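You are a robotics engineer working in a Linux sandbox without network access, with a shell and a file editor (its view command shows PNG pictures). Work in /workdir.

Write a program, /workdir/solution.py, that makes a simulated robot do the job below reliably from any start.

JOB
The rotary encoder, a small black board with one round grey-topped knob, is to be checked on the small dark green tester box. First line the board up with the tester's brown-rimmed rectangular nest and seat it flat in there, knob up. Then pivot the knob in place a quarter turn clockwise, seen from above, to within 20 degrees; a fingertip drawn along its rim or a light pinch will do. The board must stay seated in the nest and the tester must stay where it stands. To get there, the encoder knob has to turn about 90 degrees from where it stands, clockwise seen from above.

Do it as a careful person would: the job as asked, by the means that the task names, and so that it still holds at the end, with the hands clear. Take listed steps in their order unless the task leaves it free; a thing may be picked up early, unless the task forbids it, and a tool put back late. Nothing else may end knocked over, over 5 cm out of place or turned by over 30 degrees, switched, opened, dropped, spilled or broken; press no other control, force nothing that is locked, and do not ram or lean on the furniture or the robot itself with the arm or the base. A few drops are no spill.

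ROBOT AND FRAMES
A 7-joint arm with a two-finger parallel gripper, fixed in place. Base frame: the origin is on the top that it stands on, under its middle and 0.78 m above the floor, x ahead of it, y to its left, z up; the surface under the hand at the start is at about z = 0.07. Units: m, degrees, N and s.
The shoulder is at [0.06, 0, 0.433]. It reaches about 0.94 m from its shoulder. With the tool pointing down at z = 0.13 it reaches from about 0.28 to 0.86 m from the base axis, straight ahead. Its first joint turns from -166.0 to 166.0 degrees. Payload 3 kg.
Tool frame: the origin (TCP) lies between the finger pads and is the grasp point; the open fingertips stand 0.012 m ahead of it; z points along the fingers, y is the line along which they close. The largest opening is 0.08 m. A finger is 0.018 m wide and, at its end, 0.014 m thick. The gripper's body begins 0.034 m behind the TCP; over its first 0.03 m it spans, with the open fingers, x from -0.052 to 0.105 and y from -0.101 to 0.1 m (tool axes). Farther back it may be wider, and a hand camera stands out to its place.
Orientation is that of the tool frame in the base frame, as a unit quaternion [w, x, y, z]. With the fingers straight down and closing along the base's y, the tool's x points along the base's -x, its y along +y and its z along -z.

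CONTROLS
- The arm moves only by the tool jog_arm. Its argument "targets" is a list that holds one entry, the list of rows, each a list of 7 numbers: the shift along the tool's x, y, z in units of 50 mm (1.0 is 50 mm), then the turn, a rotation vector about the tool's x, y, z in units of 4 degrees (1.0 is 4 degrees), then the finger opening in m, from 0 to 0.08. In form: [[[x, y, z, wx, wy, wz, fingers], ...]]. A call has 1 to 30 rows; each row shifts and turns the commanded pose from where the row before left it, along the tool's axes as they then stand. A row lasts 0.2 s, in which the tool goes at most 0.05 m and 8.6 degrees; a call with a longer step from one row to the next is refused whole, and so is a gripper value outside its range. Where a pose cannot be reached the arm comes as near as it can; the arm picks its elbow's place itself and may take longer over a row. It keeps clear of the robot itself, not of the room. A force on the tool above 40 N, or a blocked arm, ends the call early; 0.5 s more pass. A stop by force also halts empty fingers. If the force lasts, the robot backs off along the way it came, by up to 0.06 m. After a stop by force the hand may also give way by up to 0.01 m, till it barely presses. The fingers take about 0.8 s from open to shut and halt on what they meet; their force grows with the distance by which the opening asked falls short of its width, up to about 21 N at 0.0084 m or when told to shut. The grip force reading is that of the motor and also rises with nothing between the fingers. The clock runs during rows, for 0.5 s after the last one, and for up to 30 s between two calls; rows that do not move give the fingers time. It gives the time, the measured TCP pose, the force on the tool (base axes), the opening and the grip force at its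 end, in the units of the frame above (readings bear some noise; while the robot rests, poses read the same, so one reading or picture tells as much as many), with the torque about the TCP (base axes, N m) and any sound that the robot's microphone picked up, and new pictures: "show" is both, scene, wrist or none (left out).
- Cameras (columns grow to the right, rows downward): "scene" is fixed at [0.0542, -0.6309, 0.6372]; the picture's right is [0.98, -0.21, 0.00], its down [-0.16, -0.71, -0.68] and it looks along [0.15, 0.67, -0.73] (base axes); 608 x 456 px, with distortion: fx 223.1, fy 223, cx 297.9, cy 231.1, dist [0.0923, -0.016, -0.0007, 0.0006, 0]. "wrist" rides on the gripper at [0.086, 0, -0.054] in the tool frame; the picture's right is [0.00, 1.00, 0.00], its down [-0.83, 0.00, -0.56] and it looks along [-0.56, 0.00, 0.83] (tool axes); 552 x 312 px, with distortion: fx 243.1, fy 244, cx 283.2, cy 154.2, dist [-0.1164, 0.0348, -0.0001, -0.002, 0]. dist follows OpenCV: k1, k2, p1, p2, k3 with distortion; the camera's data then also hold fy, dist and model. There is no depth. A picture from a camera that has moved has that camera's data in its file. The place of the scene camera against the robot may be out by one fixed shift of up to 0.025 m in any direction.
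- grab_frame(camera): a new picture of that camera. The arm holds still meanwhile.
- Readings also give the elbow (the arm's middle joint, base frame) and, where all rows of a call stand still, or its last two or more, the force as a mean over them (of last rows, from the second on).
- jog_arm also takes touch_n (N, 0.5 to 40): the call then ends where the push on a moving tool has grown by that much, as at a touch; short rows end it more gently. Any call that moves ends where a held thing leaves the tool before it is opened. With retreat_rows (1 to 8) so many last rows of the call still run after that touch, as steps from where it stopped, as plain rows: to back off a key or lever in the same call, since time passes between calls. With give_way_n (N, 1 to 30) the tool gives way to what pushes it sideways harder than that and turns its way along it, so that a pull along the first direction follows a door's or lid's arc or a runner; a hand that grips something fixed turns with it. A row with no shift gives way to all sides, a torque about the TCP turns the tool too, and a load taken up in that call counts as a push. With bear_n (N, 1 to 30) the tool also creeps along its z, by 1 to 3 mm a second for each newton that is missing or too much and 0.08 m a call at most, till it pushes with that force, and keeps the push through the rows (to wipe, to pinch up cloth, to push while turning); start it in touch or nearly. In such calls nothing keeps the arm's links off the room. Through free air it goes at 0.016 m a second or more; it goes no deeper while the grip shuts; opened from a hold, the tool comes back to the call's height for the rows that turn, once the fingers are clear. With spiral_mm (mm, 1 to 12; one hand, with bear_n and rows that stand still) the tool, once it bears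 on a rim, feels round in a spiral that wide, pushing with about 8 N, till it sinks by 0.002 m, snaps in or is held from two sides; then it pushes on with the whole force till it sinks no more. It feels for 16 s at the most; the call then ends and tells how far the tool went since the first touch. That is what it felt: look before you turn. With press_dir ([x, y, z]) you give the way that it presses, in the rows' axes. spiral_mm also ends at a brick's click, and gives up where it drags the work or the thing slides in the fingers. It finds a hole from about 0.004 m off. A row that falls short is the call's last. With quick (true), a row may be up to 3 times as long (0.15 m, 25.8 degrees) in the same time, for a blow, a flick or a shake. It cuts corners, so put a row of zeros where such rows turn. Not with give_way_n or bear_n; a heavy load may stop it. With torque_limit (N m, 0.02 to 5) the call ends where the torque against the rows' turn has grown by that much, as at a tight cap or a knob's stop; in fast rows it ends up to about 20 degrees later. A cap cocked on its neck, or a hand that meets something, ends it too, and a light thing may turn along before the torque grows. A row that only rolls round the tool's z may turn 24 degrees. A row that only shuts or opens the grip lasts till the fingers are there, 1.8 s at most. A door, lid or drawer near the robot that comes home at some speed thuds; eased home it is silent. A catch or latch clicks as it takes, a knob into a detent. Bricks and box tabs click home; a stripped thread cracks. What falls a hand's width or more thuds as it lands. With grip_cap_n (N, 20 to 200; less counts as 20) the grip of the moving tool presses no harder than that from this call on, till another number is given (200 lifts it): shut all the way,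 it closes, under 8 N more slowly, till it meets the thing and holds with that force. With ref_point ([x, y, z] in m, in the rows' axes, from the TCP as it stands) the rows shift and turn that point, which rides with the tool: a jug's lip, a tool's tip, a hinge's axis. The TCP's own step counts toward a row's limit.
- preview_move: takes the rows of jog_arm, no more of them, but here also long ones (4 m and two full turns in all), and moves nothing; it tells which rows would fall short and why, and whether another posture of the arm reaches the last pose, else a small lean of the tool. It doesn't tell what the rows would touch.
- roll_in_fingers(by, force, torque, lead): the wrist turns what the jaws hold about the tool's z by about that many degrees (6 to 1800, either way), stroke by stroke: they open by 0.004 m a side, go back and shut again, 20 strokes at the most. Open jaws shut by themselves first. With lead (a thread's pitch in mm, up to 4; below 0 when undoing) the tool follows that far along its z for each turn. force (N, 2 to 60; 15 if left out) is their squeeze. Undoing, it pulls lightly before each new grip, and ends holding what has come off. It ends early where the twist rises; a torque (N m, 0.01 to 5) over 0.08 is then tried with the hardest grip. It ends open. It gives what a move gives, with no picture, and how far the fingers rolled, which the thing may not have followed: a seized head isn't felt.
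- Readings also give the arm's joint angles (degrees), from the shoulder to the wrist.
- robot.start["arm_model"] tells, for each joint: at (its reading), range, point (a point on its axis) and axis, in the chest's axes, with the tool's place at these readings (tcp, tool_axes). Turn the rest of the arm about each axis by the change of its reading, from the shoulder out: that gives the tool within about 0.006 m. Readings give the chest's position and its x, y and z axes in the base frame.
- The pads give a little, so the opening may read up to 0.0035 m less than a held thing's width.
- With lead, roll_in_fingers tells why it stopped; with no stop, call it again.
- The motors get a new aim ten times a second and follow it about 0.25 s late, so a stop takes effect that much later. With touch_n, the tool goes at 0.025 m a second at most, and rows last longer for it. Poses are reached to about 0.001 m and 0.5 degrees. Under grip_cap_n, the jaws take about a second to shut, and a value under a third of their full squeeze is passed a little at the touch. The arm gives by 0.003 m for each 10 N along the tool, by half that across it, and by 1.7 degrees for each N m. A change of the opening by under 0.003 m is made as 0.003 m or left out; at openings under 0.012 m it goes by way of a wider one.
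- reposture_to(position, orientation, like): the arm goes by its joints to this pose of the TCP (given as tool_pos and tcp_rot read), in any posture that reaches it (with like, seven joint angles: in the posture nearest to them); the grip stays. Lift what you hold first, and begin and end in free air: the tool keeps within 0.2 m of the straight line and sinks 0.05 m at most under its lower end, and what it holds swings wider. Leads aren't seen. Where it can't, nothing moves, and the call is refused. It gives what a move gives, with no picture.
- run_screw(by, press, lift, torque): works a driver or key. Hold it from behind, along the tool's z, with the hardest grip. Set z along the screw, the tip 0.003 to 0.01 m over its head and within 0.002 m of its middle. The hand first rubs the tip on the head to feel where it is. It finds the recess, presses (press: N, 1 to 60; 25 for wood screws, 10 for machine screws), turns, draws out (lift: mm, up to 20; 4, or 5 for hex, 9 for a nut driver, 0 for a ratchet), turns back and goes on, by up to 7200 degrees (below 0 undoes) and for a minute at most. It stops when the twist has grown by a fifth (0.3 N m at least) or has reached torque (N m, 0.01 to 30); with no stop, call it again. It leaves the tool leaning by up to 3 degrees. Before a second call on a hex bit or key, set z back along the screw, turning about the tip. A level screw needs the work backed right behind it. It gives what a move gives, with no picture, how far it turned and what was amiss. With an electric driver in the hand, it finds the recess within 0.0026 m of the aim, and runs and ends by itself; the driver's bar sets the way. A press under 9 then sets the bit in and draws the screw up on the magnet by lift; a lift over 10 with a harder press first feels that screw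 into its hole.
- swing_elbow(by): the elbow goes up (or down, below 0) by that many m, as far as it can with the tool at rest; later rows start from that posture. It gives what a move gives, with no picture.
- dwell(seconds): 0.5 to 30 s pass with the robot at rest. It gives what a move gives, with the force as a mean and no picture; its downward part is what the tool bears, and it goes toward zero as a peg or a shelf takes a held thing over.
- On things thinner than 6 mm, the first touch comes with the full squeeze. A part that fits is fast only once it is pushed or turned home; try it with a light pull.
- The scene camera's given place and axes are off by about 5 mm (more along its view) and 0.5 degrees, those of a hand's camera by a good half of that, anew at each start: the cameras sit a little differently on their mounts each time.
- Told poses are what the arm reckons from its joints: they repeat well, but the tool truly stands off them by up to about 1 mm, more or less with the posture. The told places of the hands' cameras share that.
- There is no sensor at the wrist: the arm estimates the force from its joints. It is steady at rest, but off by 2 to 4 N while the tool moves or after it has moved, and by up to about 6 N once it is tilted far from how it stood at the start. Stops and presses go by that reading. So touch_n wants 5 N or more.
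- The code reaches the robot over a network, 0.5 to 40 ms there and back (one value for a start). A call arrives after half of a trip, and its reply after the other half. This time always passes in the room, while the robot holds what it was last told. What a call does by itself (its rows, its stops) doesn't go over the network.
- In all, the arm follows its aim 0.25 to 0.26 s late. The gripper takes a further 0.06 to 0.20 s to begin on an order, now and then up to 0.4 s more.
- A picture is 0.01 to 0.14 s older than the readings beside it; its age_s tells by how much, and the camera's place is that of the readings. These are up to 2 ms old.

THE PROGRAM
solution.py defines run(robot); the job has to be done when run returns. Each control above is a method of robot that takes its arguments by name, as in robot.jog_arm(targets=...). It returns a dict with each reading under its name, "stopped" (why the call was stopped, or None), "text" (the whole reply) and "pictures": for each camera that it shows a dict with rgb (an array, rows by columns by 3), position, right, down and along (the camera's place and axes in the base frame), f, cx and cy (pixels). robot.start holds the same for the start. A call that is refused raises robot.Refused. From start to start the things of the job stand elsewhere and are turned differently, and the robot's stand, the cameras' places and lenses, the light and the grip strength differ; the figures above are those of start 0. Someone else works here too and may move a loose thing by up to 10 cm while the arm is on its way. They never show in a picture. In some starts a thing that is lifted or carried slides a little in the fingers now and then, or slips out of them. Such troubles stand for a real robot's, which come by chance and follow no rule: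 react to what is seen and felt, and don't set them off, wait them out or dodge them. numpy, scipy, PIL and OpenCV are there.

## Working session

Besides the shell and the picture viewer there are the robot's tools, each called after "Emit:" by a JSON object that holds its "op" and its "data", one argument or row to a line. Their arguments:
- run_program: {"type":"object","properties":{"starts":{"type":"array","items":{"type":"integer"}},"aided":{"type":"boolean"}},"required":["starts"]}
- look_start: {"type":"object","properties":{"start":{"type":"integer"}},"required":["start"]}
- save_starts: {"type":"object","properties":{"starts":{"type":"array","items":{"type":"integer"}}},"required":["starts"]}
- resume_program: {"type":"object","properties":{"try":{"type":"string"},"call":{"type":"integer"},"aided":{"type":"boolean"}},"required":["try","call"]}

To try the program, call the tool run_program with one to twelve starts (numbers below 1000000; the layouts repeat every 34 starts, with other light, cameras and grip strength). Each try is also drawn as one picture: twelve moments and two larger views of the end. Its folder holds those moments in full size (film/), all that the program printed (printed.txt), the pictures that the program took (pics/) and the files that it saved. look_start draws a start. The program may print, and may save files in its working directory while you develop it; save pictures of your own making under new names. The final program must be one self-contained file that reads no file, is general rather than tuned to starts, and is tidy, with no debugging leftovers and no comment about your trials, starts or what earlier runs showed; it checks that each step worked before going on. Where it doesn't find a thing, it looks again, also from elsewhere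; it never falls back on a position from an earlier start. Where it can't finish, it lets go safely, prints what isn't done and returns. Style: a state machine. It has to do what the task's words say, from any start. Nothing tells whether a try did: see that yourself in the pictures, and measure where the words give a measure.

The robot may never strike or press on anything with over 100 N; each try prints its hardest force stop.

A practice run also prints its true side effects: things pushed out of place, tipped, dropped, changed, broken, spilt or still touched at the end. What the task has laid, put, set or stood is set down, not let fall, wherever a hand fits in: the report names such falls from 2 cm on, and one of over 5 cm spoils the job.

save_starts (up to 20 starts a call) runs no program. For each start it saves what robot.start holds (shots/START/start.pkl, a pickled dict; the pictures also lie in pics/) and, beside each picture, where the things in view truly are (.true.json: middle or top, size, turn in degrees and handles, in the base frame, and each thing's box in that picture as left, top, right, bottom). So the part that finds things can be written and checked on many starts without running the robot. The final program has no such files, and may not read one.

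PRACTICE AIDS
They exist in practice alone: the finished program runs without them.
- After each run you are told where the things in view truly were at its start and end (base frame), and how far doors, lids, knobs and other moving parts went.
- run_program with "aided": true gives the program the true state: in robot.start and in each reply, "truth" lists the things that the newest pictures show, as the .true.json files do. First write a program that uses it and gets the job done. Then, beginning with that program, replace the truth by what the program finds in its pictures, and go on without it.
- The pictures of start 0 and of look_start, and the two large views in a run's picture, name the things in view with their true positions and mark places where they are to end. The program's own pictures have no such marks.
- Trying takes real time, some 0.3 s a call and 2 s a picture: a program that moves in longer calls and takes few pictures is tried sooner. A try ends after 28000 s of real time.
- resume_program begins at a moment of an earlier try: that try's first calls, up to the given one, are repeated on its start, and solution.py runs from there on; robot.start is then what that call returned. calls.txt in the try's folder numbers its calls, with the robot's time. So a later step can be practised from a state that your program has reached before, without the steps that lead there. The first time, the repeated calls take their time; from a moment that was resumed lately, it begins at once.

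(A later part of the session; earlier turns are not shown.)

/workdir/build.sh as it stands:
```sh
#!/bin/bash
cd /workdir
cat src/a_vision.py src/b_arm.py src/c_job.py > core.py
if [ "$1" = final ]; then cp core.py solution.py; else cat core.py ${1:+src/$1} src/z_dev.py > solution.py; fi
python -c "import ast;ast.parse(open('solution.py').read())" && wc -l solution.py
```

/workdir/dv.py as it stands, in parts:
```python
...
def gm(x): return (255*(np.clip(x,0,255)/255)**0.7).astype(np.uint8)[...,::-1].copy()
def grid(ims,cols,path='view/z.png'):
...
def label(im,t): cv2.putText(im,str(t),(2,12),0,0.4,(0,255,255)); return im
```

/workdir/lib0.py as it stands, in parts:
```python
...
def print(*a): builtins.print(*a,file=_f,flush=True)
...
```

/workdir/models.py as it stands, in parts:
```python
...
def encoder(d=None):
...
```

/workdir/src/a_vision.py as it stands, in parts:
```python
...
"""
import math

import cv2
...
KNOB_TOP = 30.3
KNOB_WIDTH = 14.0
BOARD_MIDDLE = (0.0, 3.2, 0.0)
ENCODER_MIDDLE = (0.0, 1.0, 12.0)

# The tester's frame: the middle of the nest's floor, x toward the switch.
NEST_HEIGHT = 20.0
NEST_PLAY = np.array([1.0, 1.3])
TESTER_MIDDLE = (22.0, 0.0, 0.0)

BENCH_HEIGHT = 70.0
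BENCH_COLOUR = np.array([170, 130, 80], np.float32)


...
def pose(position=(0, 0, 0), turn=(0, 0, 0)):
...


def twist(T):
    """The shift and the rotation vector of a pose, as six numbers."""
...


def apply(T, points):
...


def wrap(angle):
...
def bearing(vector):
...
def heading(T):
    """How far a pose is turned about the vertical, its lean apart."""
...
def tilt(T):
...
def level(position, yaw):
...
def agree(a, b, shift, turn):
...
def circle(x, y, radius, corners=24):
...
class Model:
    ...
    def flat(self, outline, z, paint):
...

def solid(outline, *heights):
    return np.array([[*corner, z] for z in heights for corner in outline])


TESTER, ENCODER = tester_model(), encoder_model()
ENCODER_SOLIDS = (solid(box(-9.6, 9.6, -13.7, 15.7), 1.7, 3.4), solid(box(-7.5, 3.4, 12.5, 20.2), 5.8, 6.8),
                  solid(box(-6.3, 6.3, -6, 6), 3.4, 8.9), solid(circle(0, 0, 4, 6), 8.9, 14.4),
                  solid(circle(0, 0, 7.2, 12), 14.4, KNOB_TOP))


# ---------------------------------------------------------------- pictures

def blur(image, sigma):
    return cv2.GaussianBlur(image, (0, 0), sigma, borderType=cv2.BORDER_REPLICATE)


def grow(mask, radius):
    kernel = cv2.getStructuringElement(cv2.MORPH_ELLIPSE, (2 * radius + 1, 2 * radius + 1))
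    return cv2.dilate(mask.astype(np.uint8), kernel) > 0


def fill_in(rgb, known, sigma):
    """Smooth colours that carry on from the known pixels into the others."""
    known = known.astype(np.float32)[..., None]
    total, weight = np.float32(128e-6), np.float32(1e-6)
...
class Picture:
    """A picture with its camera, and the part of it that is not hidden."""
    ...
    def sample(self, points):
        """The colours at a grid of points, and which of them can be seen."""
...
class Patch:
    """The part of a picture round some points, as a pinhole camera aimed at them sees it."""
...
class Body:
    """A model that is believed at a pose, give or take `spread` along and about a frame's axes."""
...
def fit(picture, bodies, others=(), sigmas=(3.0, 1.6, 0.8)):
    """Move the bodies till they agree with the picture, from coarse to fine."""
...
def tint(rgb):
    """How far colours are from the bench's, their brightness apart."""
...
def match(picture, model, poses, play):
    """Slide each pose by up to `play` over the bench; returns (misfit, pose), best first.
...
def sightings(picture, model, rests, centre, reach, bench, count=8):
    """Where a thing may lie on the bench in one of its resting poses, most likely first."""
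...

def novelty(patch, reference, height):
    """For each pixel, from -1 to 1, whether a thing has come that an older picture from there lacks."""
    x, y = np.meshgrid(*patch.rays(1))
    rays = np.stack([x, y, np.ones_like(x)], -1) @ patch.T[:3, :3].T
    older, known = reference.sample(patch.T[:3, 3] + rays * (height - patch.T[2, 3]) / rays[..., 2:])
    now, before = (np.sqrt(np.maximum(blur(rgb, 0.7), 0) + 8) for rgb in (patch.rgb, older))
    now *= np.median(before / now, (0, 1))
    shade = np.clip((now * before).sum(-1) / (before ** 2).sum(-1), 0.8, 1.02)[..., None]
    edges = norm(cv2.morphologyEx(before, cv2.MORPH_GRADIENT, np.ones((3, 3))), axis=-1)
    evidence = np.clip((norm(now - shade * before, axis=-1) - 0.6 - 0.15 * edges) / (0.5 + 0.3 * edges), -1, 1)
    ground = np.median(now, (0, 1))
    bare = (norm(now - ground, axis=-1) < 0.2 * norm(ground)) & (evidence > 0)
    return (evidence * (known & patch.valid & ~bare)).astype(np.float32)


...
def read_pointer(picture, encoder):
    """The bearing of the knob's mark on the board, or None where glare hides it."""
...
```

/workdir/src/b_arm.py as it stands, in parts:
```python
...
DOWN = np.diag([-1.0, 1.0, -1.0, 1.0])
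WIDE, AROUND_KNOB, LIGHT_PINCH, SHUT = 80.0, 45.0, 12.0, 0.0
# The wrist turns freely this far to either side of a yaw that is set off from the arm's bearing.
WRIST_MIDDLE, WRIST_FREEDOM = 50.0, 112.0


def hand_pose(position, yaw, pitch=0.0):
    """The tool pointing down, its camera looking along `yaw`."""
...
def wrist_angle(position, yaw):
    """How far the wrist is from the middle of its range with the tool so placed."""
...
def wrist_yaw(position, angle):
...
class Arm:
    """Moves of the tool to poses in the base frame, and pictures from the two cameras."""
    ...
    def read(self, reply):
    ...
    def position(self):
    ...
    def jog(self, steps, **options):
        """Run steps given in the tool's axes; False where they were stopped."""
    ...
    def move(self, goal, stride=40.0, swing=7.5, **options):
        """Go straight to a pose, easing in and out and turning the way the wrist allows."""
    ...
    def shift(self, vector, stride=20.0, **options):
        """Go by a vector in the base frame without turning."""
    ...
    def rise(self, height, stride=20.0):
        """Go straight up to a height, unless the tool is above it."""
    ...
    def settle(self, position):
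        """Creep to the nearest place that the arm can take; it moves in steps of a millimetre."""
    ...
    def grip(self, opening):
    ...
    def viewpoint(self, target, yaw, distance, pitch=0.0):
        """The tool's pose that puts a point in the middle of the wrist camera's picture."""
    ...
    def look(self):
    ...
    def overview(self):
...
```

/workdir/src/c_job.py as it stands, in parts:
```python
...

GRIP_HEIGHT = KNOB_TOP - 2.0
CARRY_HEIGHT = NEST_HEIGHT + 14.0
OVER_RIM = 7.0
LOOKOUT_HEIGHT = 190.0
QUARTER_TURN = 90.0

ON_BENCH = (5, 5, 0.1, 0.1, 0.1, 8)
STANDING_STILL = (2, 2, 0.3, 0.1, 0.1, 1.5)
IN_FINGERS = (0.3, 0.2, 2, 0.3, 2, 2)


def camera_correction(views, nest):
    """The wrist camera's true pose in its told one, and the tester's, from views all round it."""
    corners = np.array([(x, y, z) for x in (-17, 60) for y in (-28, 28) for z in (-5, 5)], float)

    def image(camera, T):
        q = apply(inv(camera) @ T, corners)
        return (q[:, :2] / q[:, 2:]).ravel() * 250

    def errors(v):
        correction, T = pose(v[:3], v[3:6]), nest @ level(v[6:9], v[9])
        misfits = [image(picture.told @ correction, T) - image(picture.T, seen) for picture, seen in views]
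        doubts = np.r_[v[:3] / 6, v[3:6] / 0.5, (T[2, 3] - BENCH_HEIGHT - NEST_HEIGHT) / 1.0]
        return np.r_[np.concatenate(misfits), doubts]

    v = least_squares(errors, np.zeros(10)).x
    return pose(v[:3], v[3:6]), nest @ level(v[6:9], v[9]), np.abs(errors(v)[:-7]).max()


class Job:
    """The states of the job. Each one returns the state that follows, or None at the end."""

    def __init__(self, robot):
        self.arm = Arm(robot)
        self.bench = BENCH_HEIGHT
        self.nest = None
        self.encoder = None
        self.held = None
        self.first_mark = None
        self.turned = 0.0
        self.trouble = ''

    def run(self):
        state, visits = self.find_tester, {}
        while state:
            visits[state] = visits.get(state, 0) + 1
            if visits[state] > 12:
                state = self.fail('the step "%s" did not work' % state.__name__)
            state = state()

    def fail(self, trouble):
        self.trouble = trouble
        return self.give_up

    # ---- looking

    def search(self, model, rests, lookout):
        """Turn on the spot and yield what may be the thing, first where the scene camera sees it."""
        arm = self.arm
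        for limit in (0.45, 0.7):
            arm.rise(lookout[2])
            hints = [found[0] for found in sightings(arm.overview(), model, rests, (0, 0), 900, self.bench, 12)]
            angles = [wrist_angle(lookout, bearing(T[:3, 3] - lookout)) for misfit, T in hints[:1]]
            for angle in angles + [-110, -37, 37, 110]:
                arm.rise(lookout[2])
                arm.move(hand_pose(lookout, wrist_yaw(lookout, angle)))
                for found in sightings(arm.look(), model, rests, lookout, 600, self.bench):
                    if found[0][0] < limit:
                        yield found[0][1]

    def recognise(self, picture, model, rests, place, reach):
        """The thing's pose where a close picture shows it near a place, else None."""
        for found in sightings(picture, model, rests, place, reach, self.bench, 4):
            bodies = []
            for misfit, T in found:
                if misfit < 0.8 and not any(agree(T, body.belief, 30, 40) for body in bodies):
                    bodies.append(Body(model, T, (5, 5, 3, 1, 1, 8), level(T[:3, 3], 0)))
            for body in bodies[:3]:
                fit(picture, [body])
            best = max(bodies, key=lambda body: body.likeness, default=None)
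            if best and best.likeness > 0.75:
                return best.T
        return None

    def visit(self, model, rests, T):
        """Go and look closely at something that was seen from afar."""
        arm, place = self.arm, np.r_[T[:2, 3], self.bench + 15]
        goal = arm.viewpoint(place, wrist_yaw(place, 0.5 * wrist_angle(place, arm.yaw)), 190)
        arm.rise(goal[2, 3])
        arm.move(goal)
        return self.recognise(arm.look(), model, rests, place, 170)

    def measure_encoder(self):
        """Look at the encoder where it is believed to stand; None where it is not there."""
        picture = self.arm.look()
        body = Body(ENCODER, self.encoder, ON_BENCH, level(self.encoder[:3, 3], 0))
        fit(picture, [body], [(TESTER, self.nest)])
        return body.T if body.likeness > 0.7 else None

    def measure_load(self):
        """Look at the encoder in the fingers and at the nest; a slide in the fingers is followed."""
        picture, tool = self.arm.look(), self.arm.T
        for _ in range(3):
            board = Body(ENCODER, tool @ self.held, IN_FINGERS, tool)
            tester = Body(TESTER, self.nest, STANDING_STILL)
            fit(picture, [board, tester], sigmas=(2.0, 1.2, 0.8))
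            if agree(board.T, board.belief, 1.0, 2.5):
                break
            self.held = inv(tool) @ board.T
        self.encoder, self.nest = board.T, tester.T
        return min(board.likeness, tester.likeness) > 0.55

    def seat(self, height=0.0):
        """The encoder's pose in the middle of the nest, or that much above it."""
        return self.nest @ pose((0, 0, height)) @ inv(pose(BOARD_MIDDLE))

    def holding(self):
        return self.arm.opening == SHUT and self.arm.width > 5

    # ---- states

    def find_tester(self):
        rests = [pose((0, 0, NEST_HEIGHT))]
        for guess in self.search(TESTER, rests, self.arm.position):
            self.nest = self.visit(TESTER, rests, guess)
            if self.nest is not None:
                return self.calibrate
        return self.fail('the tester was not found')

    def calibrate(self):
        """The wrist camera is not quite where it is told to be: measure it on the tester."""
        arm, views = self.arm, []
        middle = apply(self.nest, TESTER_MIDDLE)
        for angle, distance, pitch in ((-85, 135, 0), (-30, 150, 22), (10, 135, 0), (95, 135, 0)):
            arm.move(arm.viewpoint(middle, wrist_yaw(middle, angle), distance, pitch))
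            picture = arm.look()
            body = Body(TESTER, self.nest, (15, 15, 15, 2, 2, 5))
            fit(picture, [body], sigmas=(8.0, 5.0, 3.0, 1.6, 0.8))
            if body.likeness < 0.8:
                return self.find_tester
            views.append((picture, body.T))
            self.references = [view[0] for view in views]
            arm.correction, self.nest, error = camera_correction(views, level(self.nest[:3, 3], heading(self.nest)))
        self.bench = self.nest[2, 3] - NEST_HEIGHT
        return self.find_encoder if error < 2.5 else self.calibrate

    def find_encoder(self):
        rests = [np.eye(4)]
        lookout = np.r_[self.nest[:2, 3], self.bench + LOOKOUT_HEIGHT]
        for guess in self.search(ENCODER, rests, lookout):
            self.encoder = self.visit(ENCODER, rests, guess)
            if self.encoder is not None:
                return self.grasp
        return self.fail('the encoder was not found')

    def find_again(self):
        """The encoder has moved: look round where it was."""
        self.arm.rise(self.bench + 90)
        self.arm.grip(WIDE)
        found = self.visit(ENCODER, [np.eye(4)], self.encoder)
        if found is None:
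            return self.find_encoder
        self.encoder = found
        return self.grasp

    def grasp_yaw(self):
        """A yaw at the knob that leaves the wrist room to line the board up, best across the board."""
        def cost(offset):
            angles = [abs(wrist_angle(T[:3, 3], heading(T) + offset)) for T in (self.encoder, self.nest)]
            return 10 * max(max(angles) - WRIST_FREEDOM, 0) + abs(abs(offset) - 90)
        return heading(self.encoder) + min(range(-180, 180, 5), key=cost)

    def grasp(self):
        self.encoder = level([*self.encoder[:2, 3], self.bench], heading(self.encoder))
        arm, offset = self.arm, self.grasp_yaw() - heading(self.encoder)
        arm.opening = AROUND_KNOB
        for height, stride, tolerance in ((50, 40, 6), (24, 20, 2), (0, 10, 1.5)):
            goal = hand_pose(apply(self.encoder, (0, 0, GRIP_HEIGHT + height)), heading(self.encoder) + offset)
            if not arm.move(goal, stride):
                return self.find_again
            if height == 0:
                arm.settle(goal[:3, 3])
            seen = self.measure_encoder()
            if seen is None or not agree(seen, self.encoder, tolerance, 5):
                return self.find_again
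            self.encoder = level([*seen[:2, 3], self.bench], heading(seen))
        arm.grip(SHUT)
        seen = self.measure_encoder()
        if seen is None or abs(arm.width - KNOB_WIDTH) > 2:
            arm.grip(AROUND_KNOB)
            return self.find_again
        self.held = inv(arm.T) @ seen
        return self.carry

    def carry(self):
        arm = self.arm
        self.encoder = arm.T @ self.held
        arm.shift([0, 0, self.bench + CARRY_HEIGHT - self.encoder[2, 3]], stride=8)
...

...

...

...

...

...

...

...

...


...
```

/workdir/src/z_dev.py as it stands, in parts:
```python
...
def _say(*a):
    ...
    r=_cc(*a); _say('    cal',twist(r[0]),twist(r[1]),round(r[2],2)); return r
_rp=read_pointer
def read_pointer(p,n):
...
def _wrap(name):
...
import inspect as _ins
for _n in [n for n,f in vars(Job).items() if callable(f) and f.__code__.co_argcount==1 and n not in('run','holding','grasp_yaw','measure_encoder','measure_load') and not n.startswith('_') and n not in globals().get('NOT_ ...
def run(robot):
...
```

View /workdir/view/z.png

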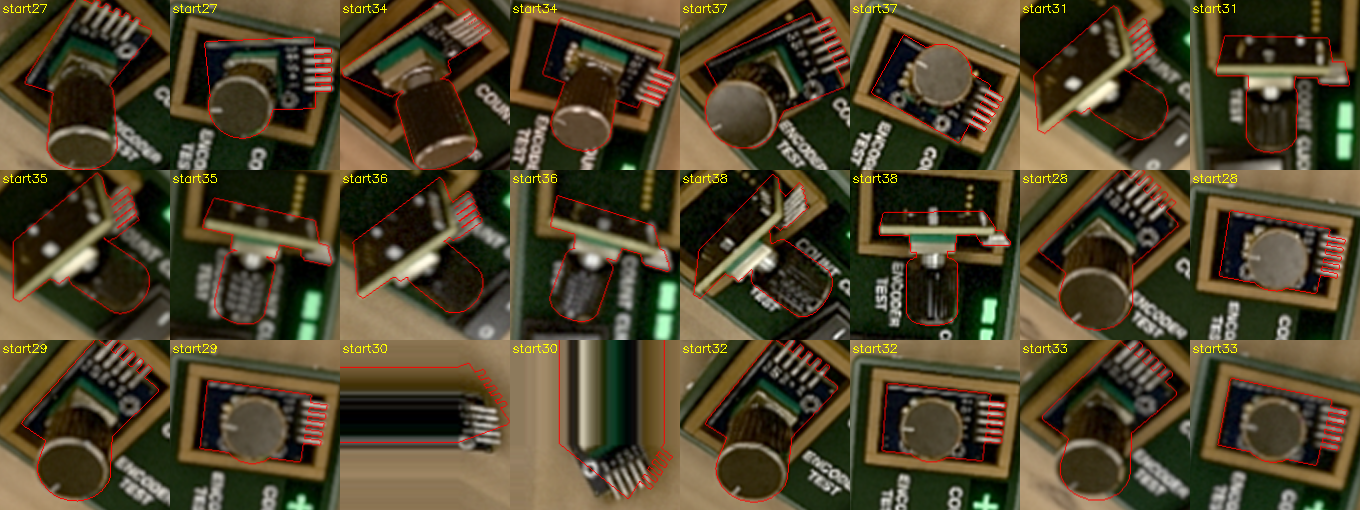

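```bash
cd /workdir && cp -r src old/src_v2 && python - <<'E'
p='src/a_vision.py'; s=open(p).read()
s=s.replace('''def solid(outline, *heights):''','''def hand_points(opening):
    """Points all over the ends of the closing fingers, on their backs and on the gripper's body."""
    tips = [(x, side * y, 12) for x in np.linspace(-9, 9, 5) for y in np.linspace(7, opening / 2 + 14, 8)
            for side in (1, -1)]
    backs = [(x, side * (opening / 2 + 38), -24) for x in (-9, 9) for side in (1, -1)]
    body = [(x, y, -34) for x in np.linspace(-52, 105, 8) for y in np.linspace(-101, 101, 11)]
    return np.array(tips + backs + body)


def solid(outline, *heights):''')
s=s.replace('''solid(circle(0, 0, 7.2, 12), 14.4, KNOB_TOP))
''','''solid(circle(0, 0, 7.2, 12), 14.4, KNOB_TOP))


def landed(T, height):
    """The encoder's pose moved straight up or down till it touches a level."""
    return pose((0, 0, height - apply(T, np.vstack(ENCODER_SOLIDS + (FEET,)))[:, 2].min())) @ T


def lying(side):
    """How the encoder comes to rest on one of its sides."""
    poses = [landed(pose(turn=(0, angle, 0)) @ pose(turn=(0, 0, side)), 0) for angle in range(85, 130)]
    return min(poses, key=lambda T: apply(T, ENCODER_MIDDLE)[2])


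STANDING = [np.eye(4)]
ANY_REST = STANDING + [lying(side) for side in (0, 90, 180, 270)] + [landed(pose(turn=(180, 0, 0)), 0)]
''')
s=s.replace("ENCODER_MIDDLE = (0.0, 1.0, 12.0)\n","ENCODER_MIDDLE = (0.0, 1.0, 12.0)\nFEET = (0.0, 0.0, 0.0)\n")
s=s.replace('''TESTER_MIDDLE = (22.0, 0.0, 0.0)
''','''TESTER_MIDDLE = (22.0, 0.0, 0.0)

# The case, the nest and the switch as blocks: the middle, the half sizes and the height.
TESTER_BLOCKS = (((22.0, 0.0), (39.2, 28.3), 0.0), ((0.0, 0.0), (13.6, 21.1), 5.8), ((48.5, -10.0), (8.5, 14.0), 10.0))
''')
s=s.replace('''def novelty(patch''','''def clear_spot(picture, near, bench):
    """A place within easy reach that has bare bench all round it."""
    x, y = np.meshgrid(*(np.arange(c - 400, c + 400, 5.0) for c in near[:2]))
    rgb, valid = picture.sample(np.stack([x, y, np.full_like(x, bench)], -1))
    wooden, light = valid & (tint(rgb) < 0.08), rgb.mean(-1)
    bare = cv2.medianBlur((wooden & (light > 0.5 * np.median(light[wooden]))).astype(np.uint8), 9)
    room = 5 * cv2.distanceTransform(np.pad(bare, 1), cv2.DIST_L2, 5)[1:-1, 1:-1]
    strain = np.maximum(np.abs(np.hypot(x, y) - 560) - 90, 0)
    best = (np.minimum(room, 130) - 0.1 * np.hypot(x - near[0], y - near[1]) - 0.5 * strain).argmax()
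    return np.array([x.flat[best], y.flat[best], bench])


def novelty(patch''')
open(p,'w').write(s)

p='src/c_job.py'; s=open(p).read()
head=s[:s.index("class Job:")]
head=head[:head.index("GRIP_HEIGHT")]+'''GRIP_HEIGHT = KNOB_TOP - 2.0
CARRY_HEIGHT = NEST_HEIGHT + 14.0
LOOKOUT_HEIGHT = 190.0
CLUTTER_HEIGHT = 42.0
OVER_RIM = 7.0
QUARTER_TURN = 90.0
BOARD_SLACK = 3.0

# How far a thing may be from where it is believed: along x, y and z, then about them.
ROUGHLY = (10, 10, 5, 1, 1, 8)
ON_BENCH = (5, 5, 0.1, 0.1, 0.1, 8)
IN_NEST = (2, 3, 1, 4, 4, 4)
STANDING_STILL = (2, 2, 0.3, 0.1, 0.1, 1.5)
IN_FINGERS = (0.3, 0.2, 2, 0.3, 2, 2)


'''+head[head.index("def camera_correction"):]
s=head+'''class Job:
    """The states of the job. Each one returns the state that follows, or None at the end."""

    def __init__(self, robot):
        self.robot, self.arm = robot, Arm(robot)
        self.bench = BENCH_HEIGHT
        self.nest = None
        self.empty_views = []     # pictures of the tester without the encoder, each with the nest's pose
        self.encoder = None
        self.rests = STANDING     # how the encoder may lie on the bench
        self.held = None          # the encoder's pose in the tool's frame
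        self.spot = None          # where a held encoder can be put down
        self.first_mark = None    # the bearing of the knob's mark before it was turned
        self.turned = 0.0
        self.snags = 0
        self.trouble = ''

    def run(self):
        state, visits = self.find_tester, {}
        while state:
            visits[state] = visits.get(state, 0) + 1
            if visits[state] > 12:
                state = self.fail('the step "%s" did not work' % state.__name__)
            try:
                state = state()
            except self.robot.Refused as refusal:
                if state == self.give_up:
                    print('Not done: %s.' % self.trouble)
                    return
                state = self.fail('the robot refused a move (%s)' % refusal)

    def fail(self, trouble):
        self.trouble = trouble
        return self.give_up

    # ---- looking

    def search(self, model, rests, lookout):
        """Turn on the spot and yield what may be the thing, first where the scene camera sees it."""
        arm = self.arm
        for limit in (0.27, 0.45, 0.7):
            arm.rise(lookout[2])
            hints = sightings(arm.overview(), model, rests, (0, 0), 900, self.bench, 12)
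            angles = [wrist_angle(lookout, bearing(found[0][1][:3, 3] - lookout)) for found in hints[:1]]
            for angle in angles + [-110, -37, 37, 110]:
                arm.rise(lookout[2])
                arm.move(hand_pose(lookout, wrist_yaw(lookout, angle)))
                for found in sightings(arm.look(), model, rests, lookout, 600, self.bench):
                    if found[0][0] < limit:
                        yield found[0][1]

    def recognise(self, picture, model, rests, place, spread):
        """The thing's pose where a close picture shows it near a place, else None."""
        for found in sightings(picture, model, rests, place, 170, self.bench, 4):
            guesses = []
            for misfit, T in found:
                if misfit < 0.8 and not any(agree(T, other, 30, 40) for other in guesses):
                    guesses.append(T)
            bodies = [close_in(picture, model, T, spread) for T in guesses[:3 + len(rests)]]
            best = max(bodies, key=lambda body: body.likeness, default=None)
            if best and best.likeness > 0.75:
                return best.T
        return None

    def visit(self, model, rests, T, spread):
        """Go and look closely at where a thing may be."""
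        arm, place = self.arm, np.r_[T[:2, 3], self.bench + 15]
        goal = arm.viewpoint(place, wrist_yaw(place, 0.5 * wrist_angle(place, arm.yaw)), 190)
        arm.rise(goal[2, 3])
        arm.move(goal)
        return self.recognise(arm.look(), model, rests, place, spread)

    def measure_encoder(self, picture):
        """The encoder's pose where it stands on the bench as believed, else None."""
        body = Body(ENCODER, self.encoder, ON_BENCH)
        fit(picture, [body], [(TESTER, self.nest)])
        return level([*body.T[:2, 3], self.bench], heading(body.T)) if body.likeness > 0.7 else None

    def measure_both(self, picture, board):
        """Fit the encoder and the tester in one picture; False where one of them is not there."""
        tester = Body(TESTER, self.nest, STANDING_STILL)
        fit(picture, [board, tester], sigmas=(2.0, 1.2, 0.8))
        if min(board.likeness, tester.likeness) < 0.6:
            return False
        self.encoder, self.nest = board.T, tester.T
        return True

    def measure_load(self):
        """Look at the encoder in the fingers over the nest; a slide in the fingers is followed."""
        picture, tool = self.arm.look(), self.arm.T
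        for _ in range(3):
            board = Body(ENCODER, tool @ self.held, IN_FINGERS, tool)
            seen = self.measure_both(picture, board)
            if agree(board.T, board.belief, 1.0, 2.5):
                break
            self.held = inv(tool) @ board.T
        return seen

    def follow_mark(self, picture):
        """Read how far the knob has turned on the board; False where its mark can't be seen."""
        mark = read_pointer(picture, self.encoder)
        if mark is None:
            return False
        if self.first_mark is None:
            self.first_mark = mark + self.turned
        self.turned = wrap(self.first_mark - mark)
        return True

    # ---- judging and planning

    def seat(self, height=0.0):
        """The encoder's pose in the middle of the nest, or that much above it."""
        return self.nest @ pose((0, 0, height)) @ inv(pose(BOARD_MIDDLE))

    def off_seat(self):
        return twist(inv(self.seat()) @ self.encoder)

    def in_nest(self):
        return (np.abs(self.off_seat()) < (2.5, 7.5, 2.3, 5, 5, 8)).all()

    def holding(self):
        return self.arm.opening == SHUT and self.arm.width > 5

    def gap(self, points, block=TESTER_BLOCKS[0]):
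        """How far points are to the side of a block of the tester."""
        middle, half, _ = block
        return norm(np.maximum(np.abs(apply(inv(self.nest), points)[..., :2] - middle) - half, 0), axis=-1)

    def clearance(self, tool, hand, roomy):
        """How far the hand stays above the bench, the tester and, unless there is room, what stands about."""
        points = apply(tool, hand)
        ground = np.where(hand[:, 2] > -30, 0.0, 3.0 if roomy else CLUTTER_HEIGHT)
        for block in TESTER_BLOCKS:
            ground = np.maximum(ground, (self.gap(points, block) < 2) * (NEST_HEIGHT + block[2]))
        return (points[:, 2] - self.bench - ground).min()

    def grasp_turn(self):
        """The tool's yaw on the encoder: best closing across the board, and within the wrist's range."""
        def cost(offset):
            angles = [abs(wrist_angle(T[:3, 3], heading(T) + offset)) for T in (self.encoder, self.nest)]
            return 10 * max(max(angles) - WRIST_FREEDOM, 0) + abs(abs(offset) - 90)
        return min(range(-180, 180, 5), key=cost)

    def free_grasp(self, roomy):
        """The tool's pose and opening that take the knob as it lies, as nearly along it as there is room for."""
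        knob, axis = apply(self.encoder, (0, 0, 24)), self.encoder[:3, 2]
        plans = []
        for angle, pitch in itertools.product(np.arange(-WRIST_FREEDOM, WRIST_FREEDOM, 3), range(-45, 46, 3)):
            tool = hand_pose(knob, wrist_yaw(knob, angle), pitch)
            _, askew, along = np.degrees(np.arcsin(np.clip(-axis @ tool[:3, :3], -1, 1)))
            if abs(askew) < 5 and (roomy or abs(pitch) <= 24):
                for depth, opening in itertools.product((7, 5, 3.5, 2), (AROUND_KNOB, 32.0, 22.0)):
                    cost = 2 * abs(askew) - along + 0.02 * abs(angle) + 80 / depth + 300 / (opening - 12)
                    plans.append((cost, tool @ pose((0, 0, depth - 12)), opening))
        hands = {opening: hand_points(opening) for _, _, opening in plans[:3]}
        plans.sort(key=lambda plan: plan[0])
        return next((plan[1:] for plan in plans if self.clearance(plan[1], hands[plan[2]], roomy) > 1), None)

    def landing(self):
        """The tool's pose that puts the load on the spot: so that it will stand, or else on its side."""
        hand, plans = hand_points(32.0), []
        for pitch in range(-50, 51):
            tool = hand_pose(self.spot, wrist_yaw(self.spot, SIDEWAYS), pitch)
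            load = landed(tool @ self.held, self.bench)
            if self.clearance(load @ inv(self.held), hand, True) > 0.5:
                plans.append((tilt(load) if tilt(load) < 45 else 45 + abs(tilt(load) - 98), load @ inv(self.held)))
        return min(plans, key=lambda plan: plan[0], default=(0, None))[1]

    def deal_with(self, T):
        """The state that suits the encoder at this pose."""
        self.encoder = T
        if self.in_nest():
            return self.inspect
        standing = tilt(T) < 10 and abs(T[2, 3] - self.bench) < 4
        return self.grasp if standing and self.gap(T[:3, 3]) > 42 else self.pick_up

    # ---- states: finding

    def find_tester(self):
        rests = [pose((0, 0, NEST_HEIGHT))]
        for guess in self.search(TESTER, rests, np.array(self.robot.start['tool_pos']) * 1000):
            self.nest = self.visit(TESTER, rests, guess, ROUGHLY)
            if self.nest is not None:
                return self.calibrate
        return self.fail('the tester was not found')

    def calibrate(self):
        """The wrist camera is not quite where it is told to be: measure it on the tester."""
        arm, views = self.arm, []
        middle = apply(self.nest, TESTER_MIDDLE)
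        for angle, distance, pitch in ((-85, 135, 0), (-30, 150, 22), (10, 135, 0), (95, 135, 0)):
            arm.move(arm.viewpoint(middle, wrist_yaw(middle, angle), distance, pitch))
            picture = arm.look()
            body = close_in(picture, TESTER, self.nest, (15, 15, 15, 2, 2, 5))
            if body.likeness < 0.8:
                return self.find_tester
            views.append((picture, body.T))
            arm.correction, self.nest, error = camera_correction(views, level(self.nest[:3, 3], heading(self.nest)))
        self.bench = self.nest[2, 3] - NEST_HEIGHT
        for picture, _ in views:
            picture.T = picture.told @ arm.correction
        self.empty_views = [(picture, self.nest) for picture, _ in views]
        return self.find_encoder if error < 2.5 else self.calibrate

    def find_encoder(self):
        lookout = np.r_[self.nest[:2, 3], self.bench + LOOKOUT_HEIGHT]
        for guess in self.search(ENCODER, self.rests, lookout):
            found = self.visit(ENCODER, self.rests, guess, ON_BENCH)
            if found is not None:
                return self.deal_with(found)
        return self.fail('the encoder was not found')

    def find_again(self):
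        """The encoder has moved or slipped out: look round where it was last."""
        self.arm.rise(self.bench + 90)
        self.arm.grip(WIDE)
        near_tester = self.gap(self.encoder[:3, 3]) < 30
        found = self.look_over_tester() if near_tester else None
        if found is None:
            found = self.visit(ENCODER, self.rests, self.encoder, ON_BENCH)
        if found is None and not near_tester:
            found = self.look_over_tester()
        return self.find_encoder if found is None else self.deal_with(found)

    def look_over_tester(self):
        """The encoder's pose where it lies on or beside the tester, else None."""
        arm, views = self.arm, []
        for older, nest in self.empty_views[::-1]:
            older = copy.copy(older)
            older.T = self.nest @ inv(nest) @ older.T
            arm.move(older.T @ inv(arm.mount @ arm.correction))
            patch = Patch(arm.look(), apply(self.nest, TESTER.points), 55)
            views.append((patch, novelty(patch, older, self.nest[2, 3])))
        T, evidence = fallen_pose(views, apply(self.nest, TESTER_MIDDLE))
        return T if evidence > 200 else None

    # ---- states: seating

    def grasp(self):
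        arm, offset = self.arm, self.grasp_turn()
        self.encoder = level([*self.encoder[:2, 3], self.bench], heading(self.encoder))
        arm.opening = AROUND_KNOB
        for height, stride, tolerance in ((50, 40, 6), (24, 20, 2), (0, 10, 1.5)):
            goal = hand_pose(apply(self.encoder, (0, 0, GRIP_HEIGHT + height)), heading(self.encoder) + offset)
            if not arm.move(goal, stride):
                return self.find_again
            picture = arm.look()
            seen = self.measure_encoder(picture)
            if seen is None or not agree(seen, self.encoder, tolerance, 5):
                return self.find_again
            self.encoder = seen
            if self.first_mark is None:
                self.follow_mark(picture)
        arm.settle(apply(self.encoder, (0, 0, GRIP_HEIGHT)))
        arm.grip(SHUT)
        self.rests, self.spot = ANY_REST, self.encoder[:3, 3]
        seen = self.measure_encoder(arm.look())
        if seen is None or not agree(seen, self.encoder, 2, 5) or abs(arm.width - KNOB_WIDTH) > 2:
            arm.grip(AROUND_KNOB)
            return self.find_again
        before, after = (twist(inv(DOWN) @ inv(arm.T) @ T) for T in (self.encoder, seen))
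        self.take(arm.T @ DOWN @ pose(*np.split((before + after) / 2, 2)) if norm(before - after) < 10 else seen)
        return self.carry

    def take(self, T):
        """Note how the fingers hold the encoder that was at this pose: they have centred its knob."""
        held = inv(self.arm.T) @ T
        self.held = pose((0, -apply(held, (0, 0, 22))[1], 0)) @ held
        self.snags = 0

    def carry(self):
        arm = self.arm
        arm.shift([0, 0, CARRY_HEIGHT], stride=8)
        if self.holding():
            arm.move(self.seat(CARRY_HEIGHT - NEST_HEIGHT) @ inv(self.held), stride=20, swing=6)
        self.encoder = arm.T @ self.held
        return self.line_up

    def line_up(self):
        arm = self.arm
        for _ in range(6):
            if not self.holding():
                return self.find_again
            if not self.measure_load():
                return self.start_over
            error = self.off_seat() - (0, 0.4, OVER_RIM, 0, 0, 0)
            if norm(error[3:]) > 1.8 or abs(error[2]) > 1.5:
                arm.move(self.seat(OVER_RIM) @ inv(self.encoder) @ arm.T, stride=5, swing=3)
                continue

            def misfit(step):
                return (np.abs(error[:2] + step @ self.nest[:3, :2]) / NEST_PLAY).max() + 0.1 * norm(step)

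            step = min((np.array([x, y, 0.0]) for x in range(-4, 5) for y in range(-4, 5)), key=misfit)
            if not step.any():
                break
            arm.settle(arm.position + step)
        return self.lower

    def lower(self):
        arm = self.arm
        goal = arm.position[2] - (inv(self.nest) @ arm.T @ self.held)[2, 3] + 0.6
        arm.shift([0, 0, goal - arm.position[2]], stride=1.5, touch_n=5)
        if not self.holding():
            return self.find_again
        if arm.position[2] < goal + 1.9 and self.measure_load() and self.in_nest():
            arm.grip(AROUND_KNOB)
            return self.inspect
        arm.rise(goal + OVER_RIM, stride=3)
        self.snags += 1
        return self.line_up if self.snags < 3 else self.put_down

    def start_over(self):
        """The tester or the load is not as believed: put the encoder back and find both anew."""
        self.put_down()
        return self.find_tester

    # ---- states: setting a fallen encoder on its feet

    def pick_up(self):
        arm = self.arm
        self.rests = ANY_REST
        spot = clear_spot(Picture(self.robot.start['pictures']['scene']), self.nest[:3, 3], self.bench)
        plan = self.free_grasp(roomy=norm((self.encoder[:3, 3] - spot)[:2]) < 45)
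        if plan is None:
            return self.fail('the encoder lies where the fingers can not get at it')
        goal, arm.opening = plan
        arm.rise(goal[2, 3] + 50)
        for height, stride in ((50, 30), (18, 15)):
            if not arm.move(pose((0, 0, height)) @ goal, stride, swing=6):
                return self.find_again
        if arm.shift(goal[:3, 3] - arm.position, stride=2, touch_n=6):
            arm.settle(goal[:3, 3])
        elif arm.position[2] > goal[2, 3] + 3:
            return self.find_again
        arm.grip(SHUT)
        if not self.holding():
            arm.grip(plan[1])
            return self.find_again
        self.take(self.encoder)
        self.spot = spot
        return self.put_down

    def put_down(self):
        arm, goal = self.arm, self.landing()
        if goal is None:
            goal = landed(pose([*(self.spot - arm.position)[:2], 0]) @ arm.T @ self.held, self.bench) @ inv(self.held)
        lifted = landed(arm.T @ self.held, self.bench + CARRY_HEIGHT) @ inv(self.held)
        arm.rise(lifted[2, 3], stride=8)
        for waypoint in (pose([*(goal - lifted)[:2, 3], 0]) @ lifted, pose((0, 0, 18)) @ goal):
            if self.holding():
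                arm.move(waypoint, stride=20, swing=6)
        if self.holding():
            arm.shift(goal[:3, 3] + (0, 0, 0.7) - arm.position, stride=2, touch_n=5)
            arm.grip(32.0)
        self.encoder = arm.T @ self.held
        return self.find_again

    # ---- states: turning

    def inspect(self):
        """Look at the board in the nest and read how far the mark on the knob has come round."""
        arm, seated = self.arm, False
        arm.rise(self.nest[2, 3] + KNOB_TOP + 25, stride=10)
        middle = apply(self.nest, (5, 0, 10))
        for angle in (wrist_angle(middle, arm.yaw), 80, 0, -80):
            arm.move(arm.viewpoint(middle, wrist_yaw(middle, angle), 135))
            picture = arm.look()
            believed = self.seat() @ pose((0, self.off_seat()[1], 0))
            if self.measure_both(picture, Body(ENCODER, believed, IN_NEST)):
                seated = self.in_nest()
                if not seated or self.follow_mark(picture):
                    break
        if not seated:
            return self.find_again
        done = abs(self.turned - QUARTER_TURN) < 10 and abs(self.off_seat()[1]) < 2
        return self.finish if done else self.turn

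    def turn(self):
        """Pinch the knob lightly, bring the board to the middle of the nest, and turn."""
        arm, angle = self.arm, QUARTER_TURN - self.turned
        knob = apply(self.encoder, (0, 0, GRIP_HEIGHT))
        arm.opening = AROUND_KNOB
        for height, stride in ((25, 30), (0, 10)):
            if not arm.move(hand_pose(knob + (0, 0, height), wrist_yaw(knob, angle / 2)), stride):
                return self.inspect
        if not self.measure_both(arm.look(), Body(ENCODER, self.encoder, STANDING_STILL)):
            return self.inspect
        arm.settle(apply(self.encoder, (0, 0, GRIP_HEIGHT)))
        arm.grip(LIGHT_PINCH)
        if abs(arm.width - KNOB_WIDTH) < 1.5:
            if abs(self.off_seat()[1]) > 1.5:
                arm.settle(arm.position + self.nest[:3, 1] * (0.3 - self.off_seat()[1]))
                self.encoder = self.seat()
            # The board turns in the nest before the knob follows; turning back squares it again.
            slack, yaw, rows = math.copysign(BOARD_SLACK, angle), arm.yaw, math.ceil(abs(angle) / 4 + 1)
            arm.jog([(0, 0, 0, 0, 0, share) for share in [(angle + slack) / rows] * rows + [0, 0, -slack]])
            self.turned += wrap(yaw - arm.yaw)
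        arm.grip(AROUND_KNOB)
        return self.inspect

    # ---- states: the end

    def finish(self):
        self.arm.rise(self.bench + LOOKOUT_HEIGHT)
        print('The board is seated and the knob is turned by %.0f degrees clockwise.' % self.turned)

    def give_up(self):
        if self.holding() and self.held is not None:
            self.put_down()
        if self.arm.opening < AROUND_KNOB:
            self.arm.grip(32.0)
        self.arm.rise(self.bench + LOOKOUT_HEIGHT)
        print('Not done: %s.' % self.trouble)


def run(robot):
    Job(robot).run()
'''
s=s.replace('''        before, after = (twist(inv(DOWN) @ inv(arm.T) @ T) for T in (self.encoder, seen))
        self.take(arm.T @ DOWN @ pose(*np.split((before + after) / 2, 2)) if norm(before - after) < 10 else seen)
''','''        change = twist(inv(self.encoder) @ seen) / 2
        self.take(self.encoder @ pose(change[:3], change[3:]))
''')
open(p,'w').write(s)

p='src/a_vision.py'; s=open(p).read()
s=s.replace("import math\n","import copy\nimport itertools\nimport math\n",1)
s=s.replace('''def clear_spot(''','''def close_in(picture, model, T, spread):
    """Fit a model from a rough pose, which is first slid to where it matches best."""
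    T = match(picture, model, [T], 0.25 * np.ptp(model.points[:, 0]))[0][1]
    body = Body(model, T, spread, level(T[:3, 3], 0))
    fit(picture, [body])
    return body


def clear_spot(''')
open(p,'w').write(s)
p='src/b_arm.py'; s=open(p).read()
s=s.replace("WRIST_MIDDLE, WRIST_FREEDOM = 50.0, 112.0\n","WRIST_MIDDLE, WRIST_FREEDOM = 50.0, 112.0\nSIDEWAYS = 90.0 - WRIST_MIDDLE\n")
open(p,'w').write(s)
p='src/z_dev.py'; s=open(p).read()
a=s.index("for _n in [n for n,f in vars(Job)"); b=s.index("\n",a)
s=s[:a]+"for _n in 'find_tester calibrate find_encoder find_again look_over_tester grasp carry line_up lower start_over pick_up put_down inspect turn finish give_up'.split(): _wrap(_n)"+s[b:]
s=s.replace("_rp=read_pointer","""_fp=fallen_pose
def fallen_pose(*a):
    T,e=_fp(*a); _say('    fallen',round(e),'knob',apply(T,(0,0,22.6)),'tilt',round(tilt(T))); return T,e
_fg=Job.free_grasp
def _g(self,roomy):
    r=_fg(self,roomy)
    _say('    plan',roomy,r and (r[0][:3,3],'lean',round(tilt(r[0]@DOWN)),'open',r[1],'held',twist(inv(r[0]@DOWN)@self.encoder))); return r
Job.free_grasp=_g
_ld=Job.landing
def _l(self):
    r=_ld(self); _say('    landing',r is not None and (r[:3,3],'lean',round(tilt(r@DOWN)),'tilt',round(tilt(r@self.held)))); return r
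Job.landing=_l
_rp=read_pointer""")
open(p,'w').write(s)
E
./build.sh; cat > d14.py <<'E'
exec(open('dv.py').read())
print([round(tilt(T)) for T in ANY_REST])
ims=[]
for s in range(34):
    st=pickle.load(open(f'shots/{s}/start.pkl','rb')); pic=Picture(st['pictures']['scene']); th={}
    for f in glob.glob(f'shots/{s}/**/*.true.json',recursive=True):
        d=json.load(open(f)); d=d if isinstance(d,list) else d.get('things',d)
        for t in d: th[t['name']]=t
    n=np.array(th['encoder nest']['top'])*1000; sp=clear_spot(pic,n,70)
    x,y=np.meshgrid(np.arange(n[0]-400,n[0]+250,3.),np.arange(n[1]+350,n[1]-300,-3.)); rgb,v=pic.sample(np.stack([x,y,0*x+70],-1)); im=gm(rgb)
    cv2.circle(im,(int((sp[0]-n[0]+400)/3),int((n[1]+350-sp[1])/3)),37,(0,0,255)); ims.append(label(im,f'{s} r{norm(sp[:2]):.0f}'))
grid(ims,9)
E
python d14.py
```

```text
1288 solution.py
[0, 95, 104, 95, 119, 180]
```

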